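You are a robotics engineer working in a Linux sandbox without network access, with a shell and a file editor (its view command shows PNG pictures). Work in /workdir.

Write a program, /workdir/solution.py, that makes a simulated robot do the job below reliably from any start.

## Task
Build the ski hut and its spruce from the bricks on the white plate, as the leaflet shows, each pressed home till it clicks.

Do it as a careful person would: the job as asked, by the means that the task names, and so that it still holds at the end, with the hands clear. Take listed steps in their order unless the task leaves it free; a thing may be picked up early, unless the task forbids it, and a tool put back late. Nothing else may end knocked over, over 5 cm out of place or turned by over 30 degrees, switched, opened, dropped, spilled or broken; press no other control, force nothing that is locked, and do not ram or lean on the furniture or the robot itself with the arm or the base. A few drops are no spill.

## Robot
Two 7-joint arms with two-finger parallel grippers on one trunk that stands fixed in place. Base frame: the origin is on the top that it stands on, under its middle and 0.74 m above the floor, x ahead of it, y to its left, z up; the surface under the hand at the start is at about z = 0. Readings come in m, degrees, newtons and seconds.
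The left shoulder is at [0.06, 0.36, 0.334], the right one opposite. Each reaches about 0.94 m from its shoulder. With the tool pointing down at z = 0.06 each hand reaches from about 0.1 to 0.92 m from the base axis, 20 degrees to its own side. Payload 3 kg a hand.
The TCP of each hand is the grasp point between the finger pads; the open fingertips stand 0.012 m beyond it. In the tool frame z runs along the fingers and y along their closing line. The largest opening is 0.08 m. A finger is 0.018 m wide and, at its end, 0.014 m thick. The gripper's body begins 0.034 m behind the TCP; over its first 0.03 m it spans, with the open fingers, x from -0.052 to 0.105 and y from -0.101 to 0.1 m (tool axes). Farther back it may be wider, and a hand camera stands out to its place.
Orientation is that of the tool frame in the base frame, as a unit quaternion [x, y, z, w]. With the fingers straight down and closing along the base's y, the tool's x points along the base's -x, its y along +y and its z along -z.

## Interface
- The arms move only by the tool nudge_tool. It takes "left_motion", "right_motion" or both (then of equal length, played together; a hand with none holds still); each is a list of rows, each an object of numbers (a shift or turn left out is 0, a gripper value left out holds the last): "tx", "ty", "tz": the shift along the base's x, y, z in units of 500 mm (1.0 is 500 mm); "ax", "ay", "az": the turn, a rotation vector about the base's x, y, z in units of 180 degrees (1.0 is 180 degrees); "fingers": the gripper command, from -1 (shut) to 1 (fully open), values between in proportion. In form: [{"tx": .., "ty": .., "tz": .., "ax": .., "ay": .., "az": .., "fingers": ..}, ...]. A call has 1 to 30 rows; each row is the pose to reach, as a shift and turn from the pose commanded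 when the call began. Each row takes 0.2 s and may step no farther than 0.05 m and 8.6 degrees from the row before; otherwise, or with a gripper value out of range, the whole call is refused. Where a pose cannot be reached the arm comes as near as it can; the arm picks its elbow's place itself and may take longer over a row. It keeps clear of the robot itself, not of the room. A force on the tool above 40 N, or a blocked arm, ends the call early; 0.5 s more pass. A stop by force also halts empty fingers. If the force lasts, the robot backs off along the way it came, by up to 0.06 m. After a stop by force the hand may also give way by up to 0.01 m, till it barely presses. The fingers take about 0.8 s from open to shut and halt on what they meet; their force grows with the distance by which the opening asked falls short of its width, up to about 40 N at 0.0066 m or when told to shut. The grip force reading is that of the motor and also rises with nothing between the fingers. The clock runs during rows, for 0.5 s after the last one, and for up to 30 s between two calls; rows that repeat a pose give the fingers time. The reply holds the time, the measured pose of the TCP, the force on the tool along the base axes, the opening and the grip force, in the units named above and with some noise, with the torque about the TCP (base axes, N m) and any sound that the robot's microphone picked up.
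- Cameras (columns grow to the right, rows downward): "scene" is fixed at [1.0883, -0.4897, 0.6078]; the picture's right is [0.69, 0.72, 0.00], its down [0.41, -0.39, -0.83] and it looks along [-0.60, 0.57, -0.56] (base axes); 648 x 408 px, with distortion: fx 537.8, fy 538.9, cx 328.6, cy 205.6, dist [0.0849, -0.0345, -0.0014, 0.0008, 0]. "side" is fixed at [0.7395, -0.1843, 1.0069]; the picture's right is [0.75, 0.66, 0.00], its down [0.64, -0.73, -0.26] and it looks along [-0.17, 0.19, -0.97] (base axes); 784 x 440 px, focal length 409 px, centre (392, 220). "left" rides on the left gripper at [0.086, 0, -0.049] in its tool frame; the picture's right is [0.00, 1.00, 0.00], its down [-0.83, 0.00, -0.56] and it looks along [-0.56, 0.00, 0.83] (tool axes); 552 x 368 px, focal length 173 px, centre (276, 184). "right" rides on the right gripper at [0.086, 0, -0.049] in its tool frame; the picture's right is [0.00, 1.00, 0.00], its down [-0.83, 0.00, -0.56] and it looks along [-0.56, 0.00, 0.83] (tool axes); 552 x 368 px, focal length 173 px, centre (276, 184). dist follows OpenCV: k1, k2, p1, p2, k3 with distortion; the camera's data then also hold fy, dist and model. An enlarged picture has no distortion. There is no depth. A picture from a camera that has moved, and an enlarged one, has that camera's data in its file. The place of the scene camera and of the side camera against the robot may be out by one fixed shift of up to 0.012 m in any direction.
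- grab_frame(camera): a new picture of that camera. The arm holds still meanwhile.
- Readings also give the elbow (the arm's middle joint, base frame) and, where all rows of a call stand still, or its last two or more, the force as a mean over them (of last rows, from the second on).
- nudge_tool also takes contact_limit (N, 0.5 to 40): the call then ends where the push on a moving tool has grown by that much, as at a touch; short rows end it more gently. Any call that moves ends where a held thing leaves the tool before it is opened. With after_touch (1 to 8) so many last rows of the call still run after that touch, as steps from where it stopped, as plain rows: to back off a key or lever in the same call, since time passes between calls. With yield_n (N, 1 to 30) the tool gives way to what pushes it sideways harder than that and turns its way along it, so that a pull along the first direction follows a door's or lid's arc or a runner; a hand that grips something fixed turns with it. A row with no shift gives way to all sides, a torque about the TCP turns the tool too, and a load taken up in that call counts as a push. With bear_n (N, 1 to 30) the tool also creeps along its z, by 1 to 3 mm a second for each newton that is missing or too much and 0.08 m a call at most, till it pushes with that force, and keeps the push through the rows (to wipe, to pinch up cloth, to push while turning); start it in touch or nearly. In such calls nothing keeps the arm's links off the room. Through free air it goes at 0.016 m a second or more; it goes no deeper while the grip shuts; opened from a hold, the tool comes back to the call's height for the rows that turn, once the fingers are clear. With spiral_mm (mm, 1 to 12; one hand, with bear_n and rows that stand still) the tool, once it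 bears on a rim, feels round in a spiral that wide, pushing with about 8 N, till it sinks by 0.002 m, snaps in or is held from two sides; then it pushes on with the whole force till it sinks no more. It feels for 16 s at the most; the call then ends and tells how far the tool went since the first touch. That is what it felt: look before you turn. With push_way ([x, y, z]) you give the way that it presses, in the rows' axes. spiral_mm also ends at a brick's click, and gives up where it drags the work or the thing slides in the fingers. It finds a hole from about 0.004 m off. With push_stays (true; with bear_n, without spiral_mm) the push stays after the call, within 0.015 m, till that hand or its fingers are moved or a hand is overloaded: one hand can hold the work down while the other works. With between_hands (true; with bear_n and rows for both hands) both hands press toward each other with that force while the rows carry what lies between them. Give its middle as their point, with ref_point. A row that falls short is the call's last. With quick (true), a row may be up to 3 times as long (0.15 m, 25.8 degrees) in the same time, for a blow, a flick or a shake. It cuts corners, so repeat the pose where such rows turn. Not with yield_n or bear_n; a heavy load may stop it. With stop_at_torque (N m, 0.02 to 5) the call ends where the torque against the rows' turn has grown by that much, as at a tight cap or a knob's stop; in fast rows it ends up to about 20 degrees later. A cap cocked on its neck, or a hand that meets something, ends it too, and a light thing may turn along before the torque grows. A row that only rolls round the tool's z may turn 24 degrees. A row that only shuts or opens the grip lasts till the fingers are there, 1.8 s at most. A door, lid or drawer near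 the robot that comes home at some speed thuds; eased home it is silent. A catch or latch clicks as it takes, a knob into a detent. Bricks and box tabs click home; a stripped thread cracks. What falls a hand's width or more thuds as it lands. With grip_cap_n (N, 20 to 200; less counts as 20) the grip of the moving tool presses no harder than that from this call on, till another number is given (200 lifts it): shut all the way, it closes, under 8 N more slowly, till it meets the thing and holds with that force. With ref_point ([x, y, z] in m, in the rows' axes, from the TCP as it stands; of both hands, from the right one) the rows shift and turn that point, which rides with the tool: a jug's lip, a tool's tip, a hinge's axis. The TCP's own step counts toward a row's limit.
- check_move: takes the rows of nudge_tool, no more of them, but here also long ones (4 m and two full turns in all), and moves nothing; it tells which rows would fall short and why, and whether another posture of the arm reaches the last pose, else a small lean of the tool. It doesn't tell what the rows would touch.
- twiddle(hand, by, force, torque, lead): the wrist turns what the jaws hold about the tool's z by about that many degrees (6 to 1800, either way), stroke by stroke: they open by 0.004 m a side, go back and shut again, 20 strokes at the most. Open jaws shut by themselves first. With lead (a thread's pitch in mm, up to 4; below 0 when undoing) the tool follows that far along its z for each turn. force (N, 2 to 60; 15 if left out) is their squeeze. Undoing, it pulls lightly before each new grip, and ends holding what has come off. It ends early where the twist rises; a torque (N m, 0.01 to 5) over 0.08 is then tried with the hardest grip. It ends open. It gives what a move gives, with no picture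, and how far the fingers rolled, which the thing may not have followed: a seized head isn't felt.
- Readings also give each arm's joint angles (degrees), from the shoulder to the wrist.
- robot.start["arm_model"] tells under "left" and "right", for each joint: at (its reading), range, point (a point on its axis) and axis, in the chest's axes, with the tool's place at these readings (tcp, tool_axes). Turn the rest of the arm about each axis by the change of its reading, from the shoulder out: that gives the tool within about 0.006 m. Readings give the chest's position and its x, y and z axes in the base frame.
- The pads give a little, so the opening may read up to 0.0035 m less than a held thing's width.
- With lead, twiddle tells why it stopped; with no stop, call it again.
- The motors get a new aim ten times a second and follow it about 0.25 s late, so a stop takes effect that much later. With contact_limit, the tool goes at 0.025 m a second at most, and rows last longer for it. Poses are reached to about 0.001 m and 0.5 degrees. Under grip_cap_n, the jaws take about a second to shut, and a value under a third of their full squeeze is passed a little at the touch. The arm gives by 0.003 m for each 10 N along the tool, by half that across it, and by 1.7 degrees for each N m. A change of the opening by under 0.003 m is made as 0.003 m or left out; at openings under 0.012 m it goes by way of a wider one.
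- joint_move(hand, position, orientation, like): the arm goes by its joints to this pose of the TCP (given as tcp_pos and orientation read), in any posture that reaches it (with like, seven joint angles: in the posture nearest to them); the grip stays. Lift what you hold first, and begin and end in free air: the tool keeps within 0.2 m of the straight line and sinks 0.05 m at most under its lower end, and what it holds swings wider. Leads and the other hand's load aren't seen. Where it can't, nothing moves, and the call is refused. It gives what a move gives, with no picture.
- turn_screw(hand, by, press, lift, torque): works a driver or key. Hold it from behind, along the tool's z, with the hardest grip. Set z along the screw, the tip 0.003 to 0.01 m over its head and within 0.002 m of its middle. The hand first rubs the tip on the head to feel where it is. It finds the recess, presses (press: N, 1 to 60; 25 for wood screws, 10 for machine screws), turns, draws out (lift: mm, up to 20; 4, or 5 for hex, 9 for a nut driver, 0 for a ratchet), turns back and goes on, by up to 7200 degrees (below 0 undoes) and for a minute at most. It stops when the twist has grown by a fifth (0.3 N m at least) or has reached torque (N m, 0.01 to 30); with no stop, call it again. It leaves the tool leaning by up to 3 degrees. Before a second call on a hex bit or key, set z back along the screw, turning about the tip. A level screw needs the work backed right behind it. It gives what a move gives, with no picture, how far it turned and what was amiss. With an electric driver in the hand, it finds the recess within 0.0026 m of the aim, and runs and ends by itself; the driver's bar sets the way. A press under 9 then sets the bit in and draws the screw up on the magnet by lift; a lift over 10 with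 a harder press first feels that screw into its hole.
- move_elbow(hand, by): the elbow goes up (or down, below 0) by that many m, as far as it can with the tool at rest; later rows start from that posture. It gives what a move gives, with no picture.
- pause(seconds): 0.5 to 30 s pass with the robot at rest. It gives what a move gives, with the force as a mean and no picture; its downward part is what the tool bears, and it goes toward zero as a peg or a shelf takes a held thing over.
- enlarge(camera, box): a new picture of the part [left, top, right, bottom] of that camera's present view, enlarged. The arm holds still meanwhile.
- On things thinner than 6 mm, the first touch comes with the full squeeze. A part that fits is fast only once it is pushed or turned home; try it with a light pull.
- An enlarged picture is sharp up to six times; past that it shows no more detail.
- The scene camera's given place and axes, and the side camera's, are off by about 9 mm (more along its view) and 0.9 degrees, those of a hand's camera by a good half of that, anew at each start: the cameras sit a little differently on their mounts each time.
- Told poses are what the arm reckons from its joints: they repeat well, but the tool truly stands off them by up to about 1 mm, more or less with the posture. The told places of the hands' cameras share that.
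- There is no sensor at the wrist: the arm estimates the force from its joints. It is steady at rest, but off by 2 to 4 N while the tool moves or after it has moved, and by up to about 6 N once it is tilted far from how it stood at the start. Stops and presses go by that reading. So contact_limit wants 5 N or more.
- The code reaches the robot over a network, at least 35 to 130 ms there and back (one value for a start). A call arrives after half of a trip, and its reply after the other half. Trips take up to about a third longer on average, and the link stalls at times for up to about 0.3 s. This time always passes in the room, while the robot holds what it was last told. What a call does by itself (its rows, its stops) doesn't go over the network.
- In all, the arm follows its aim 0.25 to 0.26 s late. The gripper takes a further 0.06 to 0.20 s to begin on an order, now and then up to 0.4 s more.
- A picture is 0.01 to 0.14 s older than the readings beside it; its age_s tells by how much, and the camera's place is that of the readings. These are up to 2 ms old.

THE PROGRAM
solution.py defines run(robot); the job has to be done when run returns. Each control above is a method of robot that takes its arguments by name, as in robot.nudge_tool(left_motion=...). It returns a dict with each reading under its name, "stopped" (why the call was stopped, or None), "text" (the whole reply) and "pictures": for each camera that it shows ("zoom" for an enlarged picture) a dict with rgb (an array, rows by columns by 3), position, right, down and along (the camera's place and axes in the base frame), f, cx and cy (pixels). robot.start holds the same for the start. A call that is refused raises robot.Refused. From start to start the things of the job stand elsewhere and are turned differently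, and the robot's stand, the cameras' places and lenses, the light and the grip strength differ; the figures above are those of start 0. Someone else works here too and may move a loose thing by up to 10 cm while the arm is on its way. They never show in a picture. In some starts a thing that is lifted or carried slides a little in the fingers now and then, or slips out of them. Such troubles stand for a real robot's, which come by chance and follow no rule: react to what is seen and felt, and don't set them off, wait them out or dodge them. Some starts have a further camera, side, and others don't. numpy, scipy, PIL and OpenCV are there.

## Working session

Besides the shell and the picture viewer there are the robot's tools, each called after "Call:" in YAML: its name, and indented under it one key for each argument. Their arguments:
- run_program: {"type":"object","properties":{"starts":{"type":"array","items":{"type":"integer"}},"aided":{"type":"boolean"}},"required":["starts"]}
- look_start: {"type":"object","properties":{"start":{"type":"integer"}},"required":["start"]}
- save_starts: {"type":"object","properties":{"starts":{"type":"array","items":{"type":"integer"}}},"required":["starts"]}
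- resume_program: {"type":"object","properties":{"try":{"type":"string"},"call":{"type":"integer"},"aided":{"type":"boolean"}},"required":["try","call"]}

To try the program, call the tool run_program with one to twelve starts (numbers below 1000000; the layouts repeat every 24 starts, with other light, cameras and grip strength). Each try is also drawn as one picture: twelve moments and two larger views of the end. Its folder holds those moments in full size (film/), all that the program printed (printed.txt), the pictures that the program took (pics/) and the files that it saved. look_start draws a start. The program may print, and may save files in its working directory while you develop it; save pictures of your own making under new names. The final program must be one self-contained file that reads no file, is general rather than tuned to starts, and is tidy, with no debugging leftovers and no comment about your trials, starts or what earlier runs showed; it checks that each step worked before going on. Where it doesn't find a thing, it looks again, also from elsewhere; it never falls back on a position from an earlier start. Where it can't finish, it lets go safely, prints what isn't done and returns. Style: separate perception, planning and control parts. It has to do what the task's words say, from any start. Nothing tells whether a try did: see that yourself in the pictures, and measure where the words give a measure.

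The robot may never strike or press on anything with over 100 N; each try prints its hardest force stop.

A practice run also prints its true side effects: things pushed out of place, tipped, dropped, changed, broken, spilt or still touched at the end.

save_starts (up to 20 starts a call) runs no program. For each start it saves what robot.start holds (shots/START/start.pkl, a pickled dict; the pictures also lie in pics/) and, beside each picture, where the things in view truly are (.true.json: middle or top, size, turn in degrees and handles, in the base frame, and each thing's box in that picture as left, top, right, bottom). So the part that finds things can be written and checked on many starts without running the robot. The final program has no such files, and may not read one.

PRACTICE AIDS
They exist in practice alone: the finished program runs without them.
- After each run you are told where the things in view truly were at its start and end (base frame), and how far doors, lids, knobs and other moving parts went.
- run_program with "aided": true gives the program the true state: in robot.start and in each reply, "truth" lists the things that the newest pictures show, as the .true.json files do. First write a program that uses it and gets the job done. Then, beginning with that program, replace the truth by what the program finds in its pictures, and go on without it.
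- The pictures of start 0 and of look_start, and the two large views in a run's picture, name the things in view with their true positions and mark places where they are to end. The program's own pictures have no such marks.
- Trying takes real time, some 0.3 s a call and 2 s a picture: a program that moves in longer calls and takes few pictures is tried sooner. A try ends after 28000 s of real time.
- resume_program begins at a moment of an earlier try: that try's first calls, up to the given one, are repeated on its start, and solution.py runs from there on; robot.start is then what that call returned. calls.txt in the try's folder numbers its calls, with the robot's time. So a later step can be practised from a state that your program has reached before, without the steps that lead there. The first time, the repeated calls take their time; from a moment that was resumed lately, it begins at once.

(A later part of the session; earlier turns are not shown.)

```bash
cd /workdir && cat src/c1_view.py src/c2_room.py
```

```text
# ======================================================================================
# Perception: pictures and the fitting of wire models
# ======================================================================================

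def camera_pose(picture):
    """The camera's frame as the robot tells it: x right, y down, z along the view."""
    camera = np.eye(4)
    axes = np.array([picture["right"], picture["down"], picture["along"]], float).T
    camera[:3, :3] = Rotation.from_matrix(axes).as_matrix()
    camera[:3, 3] = picture["position"]
    return camera


class View:
    """A picture, its pinhole camera, and the blocks of the robot's own hand that screen part of it."""

    def __init__(self, rgb, camera, focal, centre, screens=()):
        self.rgb, self.camera, self.focal, self.centre = rgb, camera, focal, np.array(centre, float)
        self.screens = list(screens)
        self.size = np.array(rgb.shape[1::-1])
        self._tensor = None

    @staticmethod
    def of(picture, correction=np.eye(4), screens=()):
        rgb, focal = np.ascontiguousarray(picture["rgb"], np.uint8), picture["f"]
        centre = np.array([picture["cx"], picture["cy"]]) - 0.5
        if "dist" in picture:
            ideal = np.array([[focal, 0, centre[0]], [0, focal, centre[1]], [0, 0, 1]])
            real = ideal.copy()
            real[1, 1] = picture.get("fy", focal)
            rgb = cv2.undistort(rgb, real, np.array(picture["dist"], float), None, ideal)
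        return View(rgb, camera_pose(picture) @ correction, focal, centre, screens)

    @property
    def eye(self):
        return self.camera[:3, 3]

    def project(self, points):
        local = (np.asarray(points) - self.eye) @ self.camera[:3, :3]
        return self.centre + self.focal * local[..., :2] / np.maximum(local[..., 2:], 1e-4)

    def shows(self, points, border=2):
        pixels = self.project(points)
        return ((pixels >= border) & (pixels <= self.size - 1 - border)).all(-1)

    def pixel_size(self, point):
        """How wide a pixel is at that point."""
        return (point - self.eye) @ self.camera[:3, 2] / self.focal

    def flatten(self, corner, across, down, size):
        """The picture laid onto a plane, given by its first pixel and the steps to the next ones."""
        lens = np.array([[self.focal, 0, self.centre[0]], [0, self.focal, self.centre[1]], [0, 0, 1]])
        mapping = lens @ self.camera[:3, :3].T @ np.array([across, down, corner - self.eye]).T
        return cv2.warpPerspective(self.rgb, mapping, tuple(int(n) for n in size),
                                   flags=cv2.INTER_LINEAR | cv2.WARP_INVERSE_MAP, borderMode=cv2.BORDER_REPLICATE)

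    def from_above(self, middle, half, pixel):
        """The view turned to look straight down, with the level of `middle` at a true scale."""
        count = 2 * np.ceil(np.broadcast_to(half, 2) / pixel).astype(int) + 1
        corner = middle + np.array([-(count[0] // 2), count[1] // 2, 0]) * pixel
        rgb = self.flatten(corner, (pixel, 0, 0), (0, -pixel, 0), count)
        centre = (self.eye - corner)[:2] * (1, -1) / pixel
        return View(rgb, pose(self.eye, (math.pi, 0, 0)), (self.eye[2] - middle[2]) / pixel, centre)

    def on_level(self, pixels, level):
        pixels = np.asarray(pixels, float)
        rays = np.concatenate([(pixels - self.centre) / self.focal, np.ones(pixels.shape[:-1] + (1,))], -1)
        rays = rays @ self.camera[:3, :3].T
        return self.eye + rays * (level - self.eye[2]) / rays[..., 2:]

    @property
    def tensor(self):
        """Products of the colour gradients (xx, xy, yy), in units of the picture's grain."""
        if self._tensor is None:
            image = cv2.GaussianBlur(self.rgb.astype(np.float32), (0, 0), 0.8)
            gx, gy = (cv2.Scharr(image, -1, dx, 1 - dx, scale=1 / 32) for dx in (1, 0))
            tensor = np.stack([(gx * gx).sum(2), (gx * gy).sum(2), (gy * gy).sum(2)], 2)
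            grain = np.percentile((tensor[..., 0] + tensor[..., 2])[::3, ::3], 35)
            self._tensor = tensor / np.float32(np.clip(grain, 0.4, 6.0))
        return self._tensor


def edge_strength(tensor, normal):
    """How strongly the colour changes along the normals, and how strongly across them."""
    nx, ny = normal[..., 0], normal[..., 1]
    through = np.maximum(tensor[..., 0] * nx * nx + 2 * tensor[..., 1] * nx * ny + tensor[..., 2] * ny * ny, 0)
    return np.sqrt(through), np.sqrt(np.maximum(tensor[..., 0] + tensor[..., 2] - through, 0))


def edge_credit(through, across):
    """0 to 1: how clearly there is an edge that runs the expected way."""
    excess = np.maximum(through - 1.5 * across - 1.0, 0)
    return excess / (excess + 2.5)


@dataclass
class Wire:
    """Sample points of a model's visible edges, in the model's frame."""
    points: np.ndarray
    ways: np.ndarray
    on_stud: np.ndarray
    in_sight: float = 1.0       # the share of the edges that face the eye which the picture shows

    @staticmethod
    def of(model, frame, view, screens=(), spacing=1.6 * MM):
        """`model` is a list of bricks in `frame`; `screens` are bricks or blocks that may hide it."""
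        eye = apply(invert(frame), view.eye)
        pieces = []
        for brick in model:
            points, ways, on_stud = brick.shape.wire(apply(invert(brick.pose), eye), spacing)
            pieces.append((apply(brick.pose, points), ways @ brick.pose[:3, :3].T, on_stud))
        wire = Wire(*(np.concatenate(column) for column in zip(*pieces)))
        wire = wire.only(np.abs((unit(wire.points - eye) * wire.ways).sum(1)) < 0.94).behind(model, eye)
        facing = len(wire.points)
        wire = wire.only(view.shows(apply(frame, wire.points), border=4))
        wire = wire.behind([screen.moved(invert(frame)) for screen in [*screens, *view.screens]], eye)
        wire.in_sight = len(wire.points) / max(facing, 1)
        return wire

    def only(self, chosen):
        return Wire(self.points[chosen], self.ways[chosen], self.on_stud[chosen])

    def behind(self, screens, eye):
        """What is left to see behind the screens."""
        wire = self
        for screen in screens:
            wire = wire.only(~hides(screen, eye, wire.points))
        return wire

    def draw(self, frame, view):
        """Where the points fall in the view, and the edges' normals there."""
        pixels = view.project(apply(frame, self.points))
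        along = unit(view.project(apply(frame, self.points + 0.1 * MM * self.ways)) - pixels)
        return pixels, along[:, ::-1] * (1, -1)


def hides(screen, eye, points):
    if isinstance(screen, Box):
        return screen.hides(eye, points)
    inward = invert(screen.pose)
    return screen.shape.hides(apply(inward, eye), apply(inward, points))


def nearest_edges(view, pixels, normals, reach):
    """For each pixel, the offset along its normal to the likeliest edge, and that edge's credit."""
    span = int(math.ceil(reach)) + 1
    steps = np.arange(-span, span + 1)
    spots = (pixels[:, None] + normals[:, None] * steps[:, None]).astype(np.float32)
    through, across = edge_strength(cv2.remap(view.tensor, spots, None, cv2.INTER_LINEAR), normals[:, None])
    before, here, after = through[:, :-2], through[:, 1:-1], through[:, 2:]
    credit = edge_credit(here, across[:, 1:-1]) * ((here >= before) & (here > after))
    offset = steps[1:-1] + 0.5 * (after - before) / np.maximum(2 * here - before - after, 1e-6)
    best = (credit * here ** 0.3 * np.exp(-np.minimum((offset / reach) ** 2, 9))).argmax(1)
    rows = np.arange(len(pixels))
    return np.clip(offset[rows, best], -span, span), credit[rows, best]


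def pixel_slopes(view, points, normals):
    """How far each point's picture moves along its normal as the point moves in space."""
    local = (points - view.eye) @ view.camera[:3, :3]
    depth = local[:, 2:]
    slopes = np.hstack([normals, -(normals * local[:, :2]).sum(1, keepdims=True) / depth])
    return (slopes * view.focal / depth) @ view.camera[:3, :3].T


@dataclass
class Fit:
    pose: np.ndarray
    wire: Wire
    support: np.ndarray         # for each point of the wire, 0 to 1: how well the picture bears it out

    def share(self, chosen=slice(None)):
        return float(self.support[chosen].mean()) if self.support[chosen].size else 0.0

    @property
    def quality(self):
        """0 to 1: how well studs and body are borne out; with few points in sight, either counts for less."""
        groups = self.wire.on_stud, ~self.wire.on_stud
        weights = [min(group.sum(), 20) for group in groups]
        return sum(weight * self.share(group) for weight, group in zip(weights, groups)) / max(sum(weights), 20)


ON_TABLE = np.array([1.0, 1.0, 1.5 * MM, 0.2 * DEG, 0.2 * DEG, 9.0])


def refine(view, model, start, screens=(), freedom=ON_TABLE, reaches=(1.6, 1.2, 0.8, 0.6, 0.45, 0.35), axes=np.eye(3)):
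    """Moves the model from `start` onto the picture's edges.

    `freedom` is the spread that its shifts along and turns about `axes` may have; `reaches` are
    the distances in mm within which edges are sought, round by round.
    """
    frame, moved = start.copy(), np.zeros(6)
    scale = view.pixel_size(start[:3, 3])
    for turn, reach in enumerate(reaches):
        if turn in (0, 3):
            wire = Wire.of(model, frame, view, screens, spacing=max(1.6 * MM, 3 * scale))
            if len(wire.points) < 12:
                return Fit(frame, wire, np.zeros(len(wire.points)))
        reach = max(reach * MM / scale, 1.3)
        pixels, normals = wire.draw(frame, view)
        offset, credit = nearest_edges(view, pixels, normals, reach)
        points = apply(frame, wire.points)
        slopes = pixel_slopes(view, points, normals)
        slopes = np.hstack([slopes @ axes, np.cross(points - frame[:3, 3], slopes) @ axes])
        step = np.zeros(6)
        for _ in range(4):
            weight = 0.3 * credit / (1 + ((offset - slopes @ step) / (0.45 * reach)) ** 2) ** 2
            step = np.linalg.solve(slopes.T @ (slopes * weight[:, None]) + np.diag(freedom ** -2),
                                   slopes.T @ (weight * offset) - moved * freedom ** -2)
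        moved += step
        frame[:3, 3] += axes @ step[:3]
        frame[:3, :3] = pose(rotvec=axes @ step[3:])[:3, :3] @ frame[:3, :3]
    return Fit(frame, wire, support_of(view, wire, frame))


def support_of(view, wire, frame):
    if not len(wire.points):
        return np.zeros(0)
    tolerance = max(0.45 * MM / view.pixel_size(frame[:3, 3]), 1.2)
    offset, credit = nearest_edges(view, *wire.draw(frame, view), tolerance)
    return np.minimum(1.6 * credit, 1) * np.exp(-(offset / tolerance) ** 4)


class EdgeMaps:
    """A view's edges, sorted by direction and spread a little, for trying many places at once."""
    BINS = 12

    def __init__(self, view, spread=1.0):
        self.view = view
        angles = np.arange(self.BINS) * math.pi / self.BINS
        self.maps = []
        for angle in angles:
            normal = np.array([math.cos(angle), math.sin(angle)], np.float32)
            credit = cv2.GaussianBlur(edge_credit(*edge_strength(view.tensor, normal)), (0, 0), spread)
            self.maps.append(credit - 0.6 * cv2.blur(credit, (9, 9)))

    def best_shift(self, wire, frame, reach):
        """The shift of the wire's picture, within `reach` pixels, that meets most edges, and its score."""
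        pixels, normals = wire.draw(frame, self.view)
        bins = np.rint(np.arctan2(normals[:, 1], normals[:, 0]) * self.BINS / math.pi).astype(int) % self.BINS
        corner = np.rint(pixels).astype(int) - reach
        inside = ((corner >= 0) & (corner + 2 * reach < self.view.size)).all(1)
        scores = np.zeros((2, 2 * reach + 1, 2 * reach + 1), np.float32)
        for (x, y), direction, group in zip(corner[inside], bins[inside], wire.on_stud[inside].astype(int)):
            scores[group] += self.maps[direction][y:y + 2 * reach + 1, x:x + 2 * reach + 1]
        counts = np.maximum(np.bincount(wire.on_stud, minlength=2), 20)
        total = scores[0] / counts[0] + scores[1] / counts[1]
        y, x = np.unravel_index(total.argmax(), total.shape)
        return np.array([x - reach, y - reach]), float(total[y, x])


def search(view, model, guesses, reach, screens=(), pixel=0.7 * MM, keep=1):
    """Slides each guessed pose over the level by up to `reach`; gives the best as (score, pose)."""
    corners = np.concatenate([brick.bulk.moved(guess).corners() for brick in model for guess in guesses])
    middle = (corners.min(0) + corners.max(0)) / 2
    if view.eye[2] < corners[:, 2].max() + 5 * MM:
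        middle[2] = corners[:, 2].min()
    shadow = view.on_level(view.project(corners), middle[2])
    half = np.minimum(np.abs(shadow - middle).max(0)[:2], 0.16) + reach + 4 * MM
    maps = EdgeMaps(view.from_above(middle, half, pixel))
    found = []
    for guess in guesses:
        wire = Wire.of(model, guess, view, screens, spacing=3 * MM)
        shift, score = maps.best_shift(wire, guess, int(reach / pixel))
        found.append((score, shifted(guess, (shift[0] * pixel, -shift[1] * pixel, 0))))
    return sorted(found, key=lambda entry: -entry[0])[:keep]


# ======================================================================================
# Perception: what stands in the way
# ======================================================================================

AREA = ((-0.15, -0.75), (1.25, 0.85))       # the part of the base plane that is searched
LEAFLET_SIZE, LEAFLET_LEAN = (0.42, 0.297), 30 * DEG
LEAFLET_PRINT = """
.####.......................
.####.......................
.+..++.+..#+.++#+.+.#++..+#.
..+++.............+.....+...
..+....##..+#+...###...+#...
.++++..++...+#+..+#+...##...
..+++..+++...++..++++..+++..
............................
+...+++.+.#+...#+...+##...#.
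.++.....+....+....+.........
.+#+...++...++...+++#+.++#+.
.###...##...###+.####.+###+.
.++++..+++..++++.+++#..++#+.
...+..........+....++.......
....+#....+........+++......
..+.#....+##+......###+##...
.++++...+#####.....###+##...
.####+..+#####.....#+#+##...
.++++.....++#......#+#+##...
...+........+......++++++...
"""


def outline(view, solids, grow=0):
    """A mask of the pixels that the bricks or blocks cover."""
    mask = np.zeros(view.rgb.shape[:2], np.uint8)
    for solid in solids:
        if isinstance(solid, Box):
            corners = surface_points([solid], 0.1)
        else:
            corners = apply(solid.pose, np.vstack([solid.shape.corners, solid.shape.crown]))
        corners = corners[(corners - view.eye) @ view.camera[:3, 2] > 0.01]
        if len(corners) > 2:
            cv2.fillConvexPoly(mask, cv2.convexHull(np.rint(view.project(corners)).astype(np.int32)), 1)
    return cv2.dilate(mask, np.ones((2 * grow + 1,) * 2, np.uint8)) > 0


def stack_levels(views, layers, levels, cell):
    """Lays one value picture per view onto each level; gives the sums as (level, x, y)."""
    xs, ys = (np.arange(low, high, cell) for low, high in zip(*AREA))
    volume = np.zeros((len(levels), len(xs), len(ys)), np.float32)
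    for view, layer in zip(views, layers):
        for k, level in enumerate(levels):
            pixels = view.project(grid(xs, ys, [level])).reshape(len(xs), len(ys), 2).astype(np.float32)
            volume[k] += cv2.remap(layer.astype(np.float32), pixels.clip(-9, 9999), None, cv2.INTER_LINEAR)
    return volume


def find_leaflet(views):
    """The pose of the middle of the leaflet's foot (y points behind it), and how well its print matches."""
    cell = 7.5 * MM
    ink = np.array([[{".": 0, "+": 0.5, "#": 1}[c] for c in row] for row in LEAFLET_PRINT.split()])
    weights = (ink - ink.mean()).ravel() / np.abs(ink - ink.mean()).sum()
    rows, columns = ink.shape
    up = (rows - 0.5 - np.arange(rows)) * LEAFLET_SIZE[1] / rows
    sideways = (np.arange(columns) + 0.5 - columns / 2) * LEAFLET_SIZE[0] / columns
    spots = grid(up * math.sin(LEAFLET_LEAN), sideways)[:, ::-1]
    spot_level = np.repeat(np.arange(rows), columns)
    layers = []
    for view in views:
        bright = cv2.GaussianBlur(view.rgb.min(2).astype(np.float32), (0, 0), 1.5) + 5
        paper = cv2.morphologyEx(bright, cv2.MORPH_CLOSE, np.ones((35, 35), np.uint8))
        pale = cv2.blur(view.rgb.min(2) / (view.rgb.max(2) + 1.0), (25, 25)) > 0.62
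        dark = np.minimum(1 - bright / paper, 0.6)
        layers.append((dark - cv2.blur(dark, (45, 45))) * pale * ~outline(view, view.screens, 3))
    volume = stack_levels(views, layers, 0.005 + up * math.cos(LEAFLET_LEAN), cell)
    pad = int(0.3 / cell)
    padded, (nx, ny) = np.pad(volume, ((0, 0), (pad, pad), (pad, pad))), volume.shape[1:]

    def turned(yaw):
        return spots @ flat_pose(0, 0, yaw)[:2, :2].T / cell

    def coarse(yaw):
        scores = np.zeros((nx, ny), np.float32)
        for (i, j), k, weight in zip(np.rint(turned(yaw)).astype(int) + pad, spot_level, weights):
            scores += np.float32(weight) * padded[k, i:i + nx, j:j + ny]
        return scores.max(), *np.unravel_index(scores.argmax(), scores.shape), yaw

    def fine(i, j, yaw):
        return weights @ ndimage.map_coordinates(volume, [spot_level, *(turned(yaw) + (i, j)).T], order=1), i, j, yaw

    best = max(coarse(yaw) for yaw in np.arange(0, 360, 4) * DEG)
    steps = np.linspace(-1, 1, 7)
    score, i, j, yaw = max(fine(*(best[1:] + step)) for step in grid(steps, steps, 3 * DEG * steps))
    return flat_pose(AREA[0][0] + i * cell, AREA[0][1] + j * cell, yaw), float(score)


def leaflet_blocks(foot):
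    """The leaning sheet and the stand behind it."""
    (width, length), half = LEAFLET_SIZE, LEAFLET_SIZE[0] / 2 + 5 * MM
    sheet = foot @ pose((0, 0, 5 * MM), (-LEAFLET_LEAN, 0, 0))
    return [Box.between((-half, -3 * MM, -0.01), (half, 0.02, length + 5 * MM), sheet),
            Box.between((-width / 2, 0.1, 0), (width / 2, 0.2, 0.14), foot)]


def find_bins(views, screens):
    """Blocks round whatever stands on the table and is blue from every side."""
    cell, height, flare = 0.008, 0.115, 0.009
    masks, blue = [~outline(view, [*view.screens, *screens], 3) for view in views], []
    for view, mask in zip(views, masks):
        r, g, b = np.moveaxis(view.rgb.astype(np.float32), 2, 0)
        found = cv2.morphologyEx(np.uint8((b > 1.7 * r + 8) & (b > 1.15 * g)), cv2.MORPH_OPEN, np.ones((3, 3), np.uint8))
        found = cv2.morphologyEx(found, cv2.MORPH_CLOSE, np.ones((9, 9), np.uint8))
        for contour in cv2.findContours(found, cv2.RETR_EXTERNAL, cv2.CHAIN_APPROX_SIMPLE)[0]:
            cv2.fillConvexPoly(found, cv2.convexHull(contour), 1)
        blue.append(found * mask)
    votes, seen = (stack_levels(views, layers, (0.005, 0.05, 0.09), cell) for layers in (blue, masks))
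    labels, count = ndimage.label((votes >= 0.7 * seen - 0.05).all(0) & (votes.sum(0) > 3.5))
    blocks = []
    for label in range(1, count + 1):
        cells = np.argwhere(labels == label)
        if len(cells) >= 30:
            middle, size, angle = cv2.minAreaRect((cells * cell + AREA[0]).astype(np.float32))
            blocks.append(Box(flat_pose(*middle, angle * DEG, height / 2), np.array([*size, height]) / 2 + (flare, flare, 0)))
    return blocks
```

```bash
cd /workdir && cat src/c3_bricks.py src/d_kin.py
```

```text
# ======================================================================================
# Perception: finding and naming the bricks
# ======================================================================================

KINDS = {(seat.shape, seat.colour) for seat in SEATS}
TRUSTED, PASSABLE = 0.58, 0.4       # the least quality of a fit that names a brick, and of one that follows a known one


def log_colour(rgb):
    """Brightness, redness and blueness, on a scale where a change of the light is a shift."""
    r, g, b = np.moveaxis(np.log(np.asarray(rgb, np.float32) + 6), -1, 0)
    return np.stack([(r + g + b) / 3, r - g, b - g], -1)


class TableMap:
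    """A wide picture laid onto the table: where something lies that hasn't the wood's colour."""
    CELL = 2.5 * MM

    def __init__(self, view, screens):
        middle, half = np.array([*view.eye[:2], 0.01]), min(0.55, 1.45 * view.eye[2] + 0.05)
        self.view = view.from_above(middle, half, self.CELL)
        free = np.repeat(np.uint8(255) * ~outline(view, [*screens, *view.screens], grow=2)[..., None], 3, 2)
        free[[0, -1]] = free[:, [0, -1]] = 0
        self.seen = View(free, view.camera, view.focal, view.centre).from_above(middle, half, self.CELL).rgb[..., 0] > 250
        self.colour = log_colour(cv2.GaussianBlur(self.view.rgb, (0, 0), 0.8))
        self.wood = self._wood()
        light, tint = self.colour[..., 0], np.linalg.norm(self.colour[..., 1:] - self.wood[1:], axis=2)
        rough = cv2.blur(np.abs(light - cv2.GaussianBlur(light, (0, 0), 2)), (5, 5))
        wooden = np.float32(self.seen & (tint < 0.085) & (rough < 0.035) & (light < self.wood[0] + 0.55))
        weight = cv2.blur(wooden, (71, 71))
        ground = (cv2.blur(self.colour * wooden[..., None], (71, 71)) + 0.01 * self.wood) / (weight[..., None] + 0.01)
        self.contrast = self.colour - ground
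        self.on_table = cv2.blur(wooden, (37, 37)) > 0.33 * np.maximum(cv2.blur(np.float32(self.seen), (37, 37)), 0.4)
        odd = np.hypot(np.linalg.norm(self.contrast[..., 1:], axis=2) / 0.1, np.maximum(self.contrast[..., 0], 0) / 0.5)
        self.odd = self.seen & (odd > 1)

    def _wood(self):
        """The commonest dull yellow colour."""
        colours = self.colour[self.seen]
        edges = np.arange(-0.6, 0.61, 0.02)
        counts = ndimage.gaussian_filter(np.histogram2d(colours[:, 1], colours[:, 2], (edges, edges))[0], 2)
        expected = np.exp(-((grid(edges[:-1], edges[:-1]) - (0.08, -0.24)) ** 2).sum(1) / 0.15 ** 2 / 2)
        tint = grid(edges[:-1], edges[:-1])[(counts.ravel() * expected).argmax()] + 0.01
        alike = colours[np.linalg.norm(colours[:, 1:] - tint, axis=1) < 0.08]
        return np.median(alike, 0) if len(alike) else np.array([5.0, *tint])

    def is_bare(self, brick, seen=0.9):
        """Whether the map shows at least that share of the brick's place, and nothing but wood there."""
        patch = outline(self.view, [brick])
        return patch.sum() > 60 and self.seen[patch].mean() > seen and self.odd[patch & self.seen].mean() < 0.2

    def explain(self, solids):
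        self.odd &= ~outline(self.view, solids, grow=3)

    def spots(self):
        """Yields the middles of unexplained patches that could be bricks, the plainest first."""
        untried, seen = np.uint8(self.on_table), np.maximum(cv2.blur(np.float32(self.seen), (41, 41)), 0.1)
        while True:
            odd = np.float32(self.odd)
            share = cv2.blur(odd, (11, 11)) - 1.3 * cv2.blur(odd, (41, 41)) / seen
            _, peak, _, pixel = cv2.minMaxLoc(cv2.GaussianBlur(share, (0, 0), 1.5) * untried)
            if peak < 0.3:
                return
            cv2.circle(untried, pixel, 9, 0, -1)
            yield self.view.on_level(pixel, 0.01)

    def assembly_guesses(self, model, frame):
        """Poses within 0.15 m of `frame` where the model's outline covers what isn't wood, the likeliest first."""
        evidence, found = np.where(self.seen, np.float32(self.odd), np.float32(0.4)), []
        rows, columns = np.indices(evidence.shape)
        places = self.view.on_level(np.dstack([columns, rows]), 0.01)
        near = np.linalg.norm(places[..., :2] - frame[:2, 3], axis=2) < 0.15
        window = self.view.from_above(np.array([*frame[:2, 3], 0.01]), 0.13, self.CELL)
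        for yaw in np.arange(0, 360, 8) * DEG:
            bricks = [brick.moved(flat_pose(*frame[:2, 3], yaw)) for brick in model]
            inside, around = outline(window, bricks), outline(window, bricks, grow=5)
            template = inside / inside.sum() - 0.7 * (around & ~inside) / (around & ~inside).sum()
            scores = cv2.filter2D(evidence, -1, np.float32(template)) * near
            found.append((scores.max(), flat_pose(*places.reshape(-1, 3)[scores.argmax(), :2], yaw)))
        guesses = []
        for _, guess in sorted(found, key=lambda entry: -entry[0]):
            if not any(np.all(np.less(gap(guess, other), (0.012, 10 * DEG))) for other in guesses):
                guesses.append(guess)
        return guesses

    def plate_guesses(self):
        """Poses of pale patches with about the plate's size, the likeliest first."""
        pale = self.seen & (self.contrast @ (1 / 0.4, -1 / 0.25, 1 / 0.12) > 0.8)
        pale = cv2.morphologyEx(np.uint8(pale), cv2.MORPH_CLOSE, np.ones((5, 5), np.uint8))
        pale = cv2.morphologyEx(pale, cv2.MORPH_OPEN, cv2.getStructuringElement(cv2.MORPH_ELLIPSE, (17, 17)))
        guesses = []
        for contour in cv2.findContours(pale, cv2.RETR_EXTERNAL, cv2.CHAIN_APPROX_NONE)[0]:
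            middle, size, angle = cv2.minAreaRect(contour)
            misfit = np.abs(np.sort(size)[::-1] * self.CELL - 2 * BASE.half).sum()
            if misfit < 0.07:
                yaw = -(angle + (0 if size[0] > size[1] else 90)) * DEG
                guesses.append((misfit, flat_pose(*self.view.on_level(middle, 0.01)[:2], yaw)))
        return [guess for _, guess in sorted(guesses, key=lambda entry: entry[0])]


def colour_of(view, brick, screens=()):
    """The name of the brick's colour, judged against the wood round it."""
    inside = ndimage.binary_erosion(outline(view, [brick]), iterations=2) & ~outline(view, screens)
    margin = int(0.02 / view.pixel_size(brick.pose[:3, 3]))
    around = outline(view, [brick], margin) & ~outline(view, [brick, *screens], margin // 4)
    if inside.sum() < 20 or around.sum() < 20:
        return None
    colours = log_colour(view.rgb[inside]) - np.median(log_colour(view.rgb[around]), 0)
    vivid = np.linalg.norm(colours[:, 1:] - (-0.08, 0.24), axis=1)
    light, red, blue = np.median(colours[vivid >= np.median(vivid)], 0)
    if red < -0.4:
        return "green"
    if red > 0.75:
        return "red"
    if blue < -0.45:
        return "yellow"
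    if red > 0.08:
        return "brown"
    return "white" if brick.shape is FLAT else "grey"


def identify(view, spot, screens=(), shapes=SHAPES, reach=0.016):
    """The upright brick that lies near the spot and in full sight, or None."""
    best, best_quality = None, TRUSTED
    for shape in shapes:
        model = [Brick(shape, "", np.eye(4))]
        guesses = [flat_pose(*spot[:2], yaw) for yaw in np.arange(0, 360 / shape.turns, 7.5) * DEG]
        for _, guess in search(view, model, guesses, reach + (PITCH if shape is LONG else 0), screens, keep=3):
            fit = refine(view, model, guess, screens)
            quality = fit.quality + (0.04 if shape is LONG else 0)
            if quality > best_quality:
                colour = colour_of(view, Brick(shape, "", fit.pose), screens)
                if (shape, colour) in KINDS:
                    best = Brick(shape, colour, levelled(fit.pose)) if fit.wire.in_sight > 0.8 else None
                    best_quality = quality
    return best


def locate(view, model, guess, reach, swing, screens=(), freedom=ON_TABLE, depths=(0,)):
    """The best fit of the model within `reach` of the guess, turned by `swing` at most, at one of the `depths` behind it."""
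    radius = max(np.linalg.norm(brick.bulk.corners()[:, :2], axis=1).max() for brick in model)
    count, away = math.ceil(swing * radius / (2 * MM)), unit(guess[:3, 3] - view.eye)
    guesses = [shifted(guess, depth * away) @ flat_pose(0, 0, yaw)
               for yaw in np.linspace(-swing, swing, 2 * count + 1) for depth in depths]
    fits = [refine(view, model, start, screens, freedom)
            for _, start in search(view, model, guesses, reach, screens, keep=3)]
    return max(fits, key=lambda fit: fit.quality)


UNCALIBRATED = np.array([1.0, 1.0, 8 * MM, 1.5 * DEG, 1.5 * DEG, 9.0])          # the plate's freedom before a camera is calibrated
RESTING = np.array([1.0, 1.0, 3 * MM, 1.5 * DEG, 1.5 * DEG, 9.0])               # that of a brick on top of studs
IN_HAND = np.array([5 * MM, 1 * MM, 1 * MM, 0.4 * DEG, 2 * DEG, 0.6 * DEG])     # that of a held brick, in the tool frame


def locate_bare_plate(view, guess, swing):
    """The fit of the plate in the picture of a camera whose place is still in doubt, or None."""
    fit = locate(view, [PLATE], guess, 0.016, swing, freedom=UNCALIBRATED, depths=np.arange(-24, 25, 6) * MM)
    for _ in range(2):
        fit = refine(view, [PLATE], fit.pose, freedom=UNCALIBRATED)
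    return fit if fit.quality > TRUSTED and is_sound(view, [PLATE], fit) else None


def is_sound(view, model, fit, screens=()):
    """Whether a fit is borne out by the outlines, and wouldn't be clearly better a row of studs away."""
    def outline_support(frame):
        wire = Wire.of(model, frame, view, screens, spacing=3 * MM)
        return support_of(view, wire, frame)[~wire.on_stud]

    own, *rivals = (outline_support(fit.pose @ pose(step)) for step in grid((0, -PITCH, PITCH), (0, -PITCH, PITCH), [0]))
    evidence = (own - PASSABLE).sum()
    return fit.quality > PASSABLE and evidence > 0 and all((rival - PASSABLE).sum() < 1.2 * evidence + 3 for rival in rivals)


def locate_held(view, tool, load, screens):
    """The best fit of a held brick, given in the tool frame, that may have slid or turned between the pads."""
    model, start = alone(load), tool @ load.pose
    wire, reach = Wire.of(model, start, view, screens, spacing=3 * MM), 0.7 * MM / view.pixel_size(start[:3, 3])
    slides = grid(np.arange(-10, 10.1, 2) * MM, np.arange(-6, 10.1, 2) * MM, np.arange(-24, 25, 4) * DEG)
    frames = [tool @ pose((x, 0, z), (0, pitch, 0)) @ load.pose for x, z, pitch in slides] if len(wire.points) else []
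    merits = [nearest_edges(view, *wire.draw(frame, view), reach)[1].mean() for frame in frames]
    starts = [start, *(start @ pose((x, 0, 0)) for x in (-PITCH, PITCH)), *(frames[k] for k in np.argsort(merits)[-6:])]
    fits = [refine(view, model, start, screens, IN_HAND, axes=tool[:3, :3]) for start in starts]
    return max(fits, key=lambda fit: fit.quality + 0.02 * (fit is fits[0]))


def calibrate(sightings, plate):
    """The error of a hand camera's mount, the plate's pose and the misfit that is left.

    Each sighting is the camera's pose as told, and the plate's pose as seen in the camera's frame.
    """
    corners = grid(*[(-h, h) for h in BASE.half], [PLATE_HEIGHT])

    def misfits(x):
        for camera, seen in sightings:
            a = apply(invert(camera @ pose(x[:3], x[3:6])) @ flat_pose(*x[6:]), corners)
            b = apply(seen, corners)
            yield (a[:, :2] / a[:, 2:] * b[:, 2:] - b[:, :2]).ravel() / (1 + 30 * b[0, 2] ** 2)

    def residuals(x):
        return np.concatenate([x[:3] / (6 * MM), x[3:6] / (0.8 * DEG), *(m / (0.2 * MM) for m in misfits(x))])

    start = [0, 0, 0, 0, 0, 0, *plate[:2, 3], yaw_of(plate)]
    x = least_squares(residuals, start, loss="soft_l1", x_scale=[MM] * 3 + [0.01] * 3 + [MM, MM, 0.01]).x
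    return pose(x[:3], x[3:6]), flat_pose(*x[6:]), max(np.abs(m).max() for m in misfits(x))


# ======================================================================================
# Planning: the arms' kinematics and their shape
# ======================================================================================

TIP = 12 * MM               # how far the fingertips stand beyond the TCP
CAMERA_PLACE = (0.086, 0.0, -0.049)
HAND_BLOCKS = [             # the gripper's body, its front block and the camera, in the tool frame
    Box.between((-0.024, -0.102, -0.060), (0.024, 0.102, -0.035)),
    Box.between((-0.033, -0.104, -0.105), (0.033, 0.104, -0.060)),
    Box.between((-0.053, -0.018, -0.080), (-0.020, 0.018, -0.034)),
    Box.between((0.065, -0.024, -0.085), (0.106, 0.024, -0.034)),
    Box.between((0.020, -0.012, -0.105), (0.085, 0.012, -0.055)),
]


def finger_blocks(opening):
    """The two fingers' tips and shanks, in the tool frame."""
    blocks = []
    for mirror in (np.eye(4), pose(rotvec=(0, 0, math.pi))):
        inner = opening / 2
        blocks.append(Box.between((-0.009, inner, -0.010), (0.009, inner + 0.014, TIP), mirror))
        blocks.append(Box.between((-0.0105, inner + 0.006, -0.036), (0.0105, inner + 0.027, -0.008), mirror))
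    return blocks


def surface_points(blocks, spacing):
    """Points on the faces of the blocks."""
    points = []
    for block in blocks:
        lattice = grid(*[np.linspace(-h, h, math.ceil(2 * h / spacing) + 1) for h in block.half])
        points.append(apply(block.pose, lattice[np.isclose(np.abs(lattice), block.half).any(1)]))
    return np.concatenate(points)


HAND_POINTS = surface_points(HAND_BLOCKS, 0.018)


class Chain:
    """One arm's joints, from the model that the robot gives. All methods work on batches."""

    def __init__(self, model, chest):
        self.rest = np.radians(model["at"])
        self.low, self.high = np.radians(model["range"]).T
        self.points = apply(chest, model["point"])
        self.axes = unit(np.array(model["axis"]) @ chest[:3, :3].T)
        self.tool = np.eye(4)
        self.tool[:3, :3] = Rotation.from_matrix(np.array(model["tool_axes"]).T).as_matrix()
        self.tool[:3, 3] = model["tcp"]
        self.tool = chest @ self.tool
        self.shoulder = self.points[1]
        self.sense = np.sign(self.axes[0, 2])
        self.ball_link, self.ball_centre, self.ball_radius = self._balls()

    def _balls(self):
        """Balls that cover the links at the model's rest posture."""
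        shoulder, upper, elbow, wrist, flange = self.points[[1, 2, 3, 4, 6]]
        fore = self.axes[4] * np.sign(self.axes[4] @ (wrist - elbow))
        root = wrist - fore * (fore @ (wrist - elbow))
        side = self.sense * self.axes[5]
        pod = self.tool[:3, :3] @ np.array([-1.0, -self.sense, 0.0]) / math.sqrt(2)
        ahead = self.tool[:3, 2]
        balls = [(0, shoulder + s * self.axes[1], 0.062) for s in (-0.07, 0, 0.07)]
        balls += [(0, shoulder + s * self.axes[1] - (0, 0, 0.07), 0.056) for s in (-0.035, 0.035)]
        balls += [(1, shoulder + t * (upper - shoulder), 0.065) for t in (0.25, 0.45, 0.65, 0.85)]
        balls += [(2, elbow + s * self.axes[3], 0.062) for s in (-0.055, 0, 0.055)]
        balls += [(3, root + t * fore, 0.063) for t in (0.06, 0.12, 0.18)]
        balls += [(4, wrist - t * fore + s * side, r) for t, s, r in
                  ((0.16, 0.055, 0.045), (0.11, 0.08, 0.038), (0.06, 0.085, 0.042), (0, 0.08, 0.052))]
        balls += [(5, wrist + s * side, 0.056) for s in (-0.005, 0.03)]
        balls += [(5, flange - t * ahead, 0.052) for t in (0.15, 0.11, 0.07)]
        balls += [(6, flange - 0.025 * ahead + t * pod, r) for t, r in ((0, 0.048), (0.06, 0.036))]
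        link, centre, radius = zip(*balls)
        return np.array(link), np.array(centre), np.array(radius)

    def _motions(self, joints):
        """How each link has moved from the rest posture: array of (batch, 7, 4, 4)."""
        turns = (np.atleast_2d(joints) - self.rest)[..., None] * self.axes
        steps = np.zeros(turns.shape[:2] + (4, 4))
        steps[..., :3, :3] = Rotation.from_rotvec(turns.reshape(-1, 3)).as_matrix().reshape(-1, 7, 3, 3)
        steps[..., :3, 3] = self.points - np.einsum("njab,jb->nja", steps[..., :3, :3], self.points)
        steps[..., 3, 3] = 1
        for j in range(1, 7):
            steps[:, j] = steps[:, j - 1] @ steps[:, j]
        return steps

    def forward(self, joints):
        return self._motions(joints)[:, 6] @ self.tool

    def balls(self, joints):
        motions = self._motions(joints)[:, self.ball_link]
        return np.einsum("nkab,kb->nka", motions[..., :3, :3], self.ball_centre) + motions[..., :3, 3]

    def _guess(self, tools):
        """A posture with the arm in one upright plane and the hand turned about as wanted."""
        wrist = tools[:, :3, 3] - 0.207 * tools[:, :3, 2] - self.shoulder
        heading = np.arctan2(wrist[:, 1], wrist[:, 0])
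        out = np.hypot(wrist[:, 0], wrist[:, 1]) - 0.088
        span = np.clip(np.hypot(out, wrist[:, 2]), 0.22, 0.70)
        upper, fore = 0.3266, 0.3928
        bend = np.arccos((span ** 2 - upper ** 2 - fore ** 2) / (2 * upper * fore)) + 26.8 * DEG
        lean = (np.arctan2(out, wrist[:, 2]) - 14.6 * DEG
                - np.arccos((span ** 2 + upper ** 2 - fore ** 2) / (2 * span * upper)))
        turn = np.arctan2(-tools[:, 0, 1], tools[:, 1, 1])
        roll = self.sense * (heading - turn)
        middle = (self.low[6] + self.high[6]) / 2
        roll = (roll - middle + math.pi) % (2 * math.pi) - math.pi + middle
        zero = np.zeros(len(tools))
        return np.stack([self.sense * heading, lean, zero, bend, zero,
                         math.pi - lean - bend, roll], 1)

    def solve(self, tools, seed=None):
        """Joint angles for the tool poses, with the third joint at zero or as in `seed`, and which are sound."""
        tools = np.asarray(tools).reshape(-1, 4, 4)
        joints = self._guess(tools) if seed is None else np.broadcast_to(seed, (len(tools), 7)).copy()
        free = np.array([1, 1, 0, 1, 1, 1, 1])
        for _ in range(14):
            motions = self._motions(joints)
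            now = motions[:, 6] @ self.tool
            error = np.hstack([tools[:, :3, 3] - now[:, :3, 3],
                               0.3 * rotvec_of(tools[:, :3, :3] @ now[:, :3, :3].transpose(0, 2, 1))])
            miss = np.linalg.norm(error, axis=1)
            if miss.max() < 0.05 * MM:
                break
            axes = np.einsum("njab,jb->nja", motions[..., :3, :3], self.axes)
            points = np.einsum("njab,jb->nja", motions[..., :3, :3], self.points) + motions[..., :3, 3]
            slopes = np.concatenate([np.cross(axes, now[:, None, :3, 3] - points), 0.3 * axes], 2) * free[:, None]
            normal = slopes.transpose(0, 2, 1) @ slopes + 2e-5 * np.eye(6)
            step = (slopes @ np.linalg.solve(normal, error[..., None]))[..., 0]
            joints += step / np.maximum(1, np.abs(step).max(1, keepdims=True) / 0.35)
            joints[:, 3] = np.maximum(joints[:, 3], 30 * DEG)
        margin = 5 * DEG
        inside = ((joints > self.low + margin) & (joints < self.high - margin)).all(1)
        return joints, inside & (miss < 0.5 * MM) & (joints[:, 3] > 36 * DEG)


def chest_pose(reading):
    chest = np.eye(4)
    chest[:3, :3] = np.array(reading["chest axes"]).T
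    chest[:3, 3] = reading["chest position"]
    return chest
```

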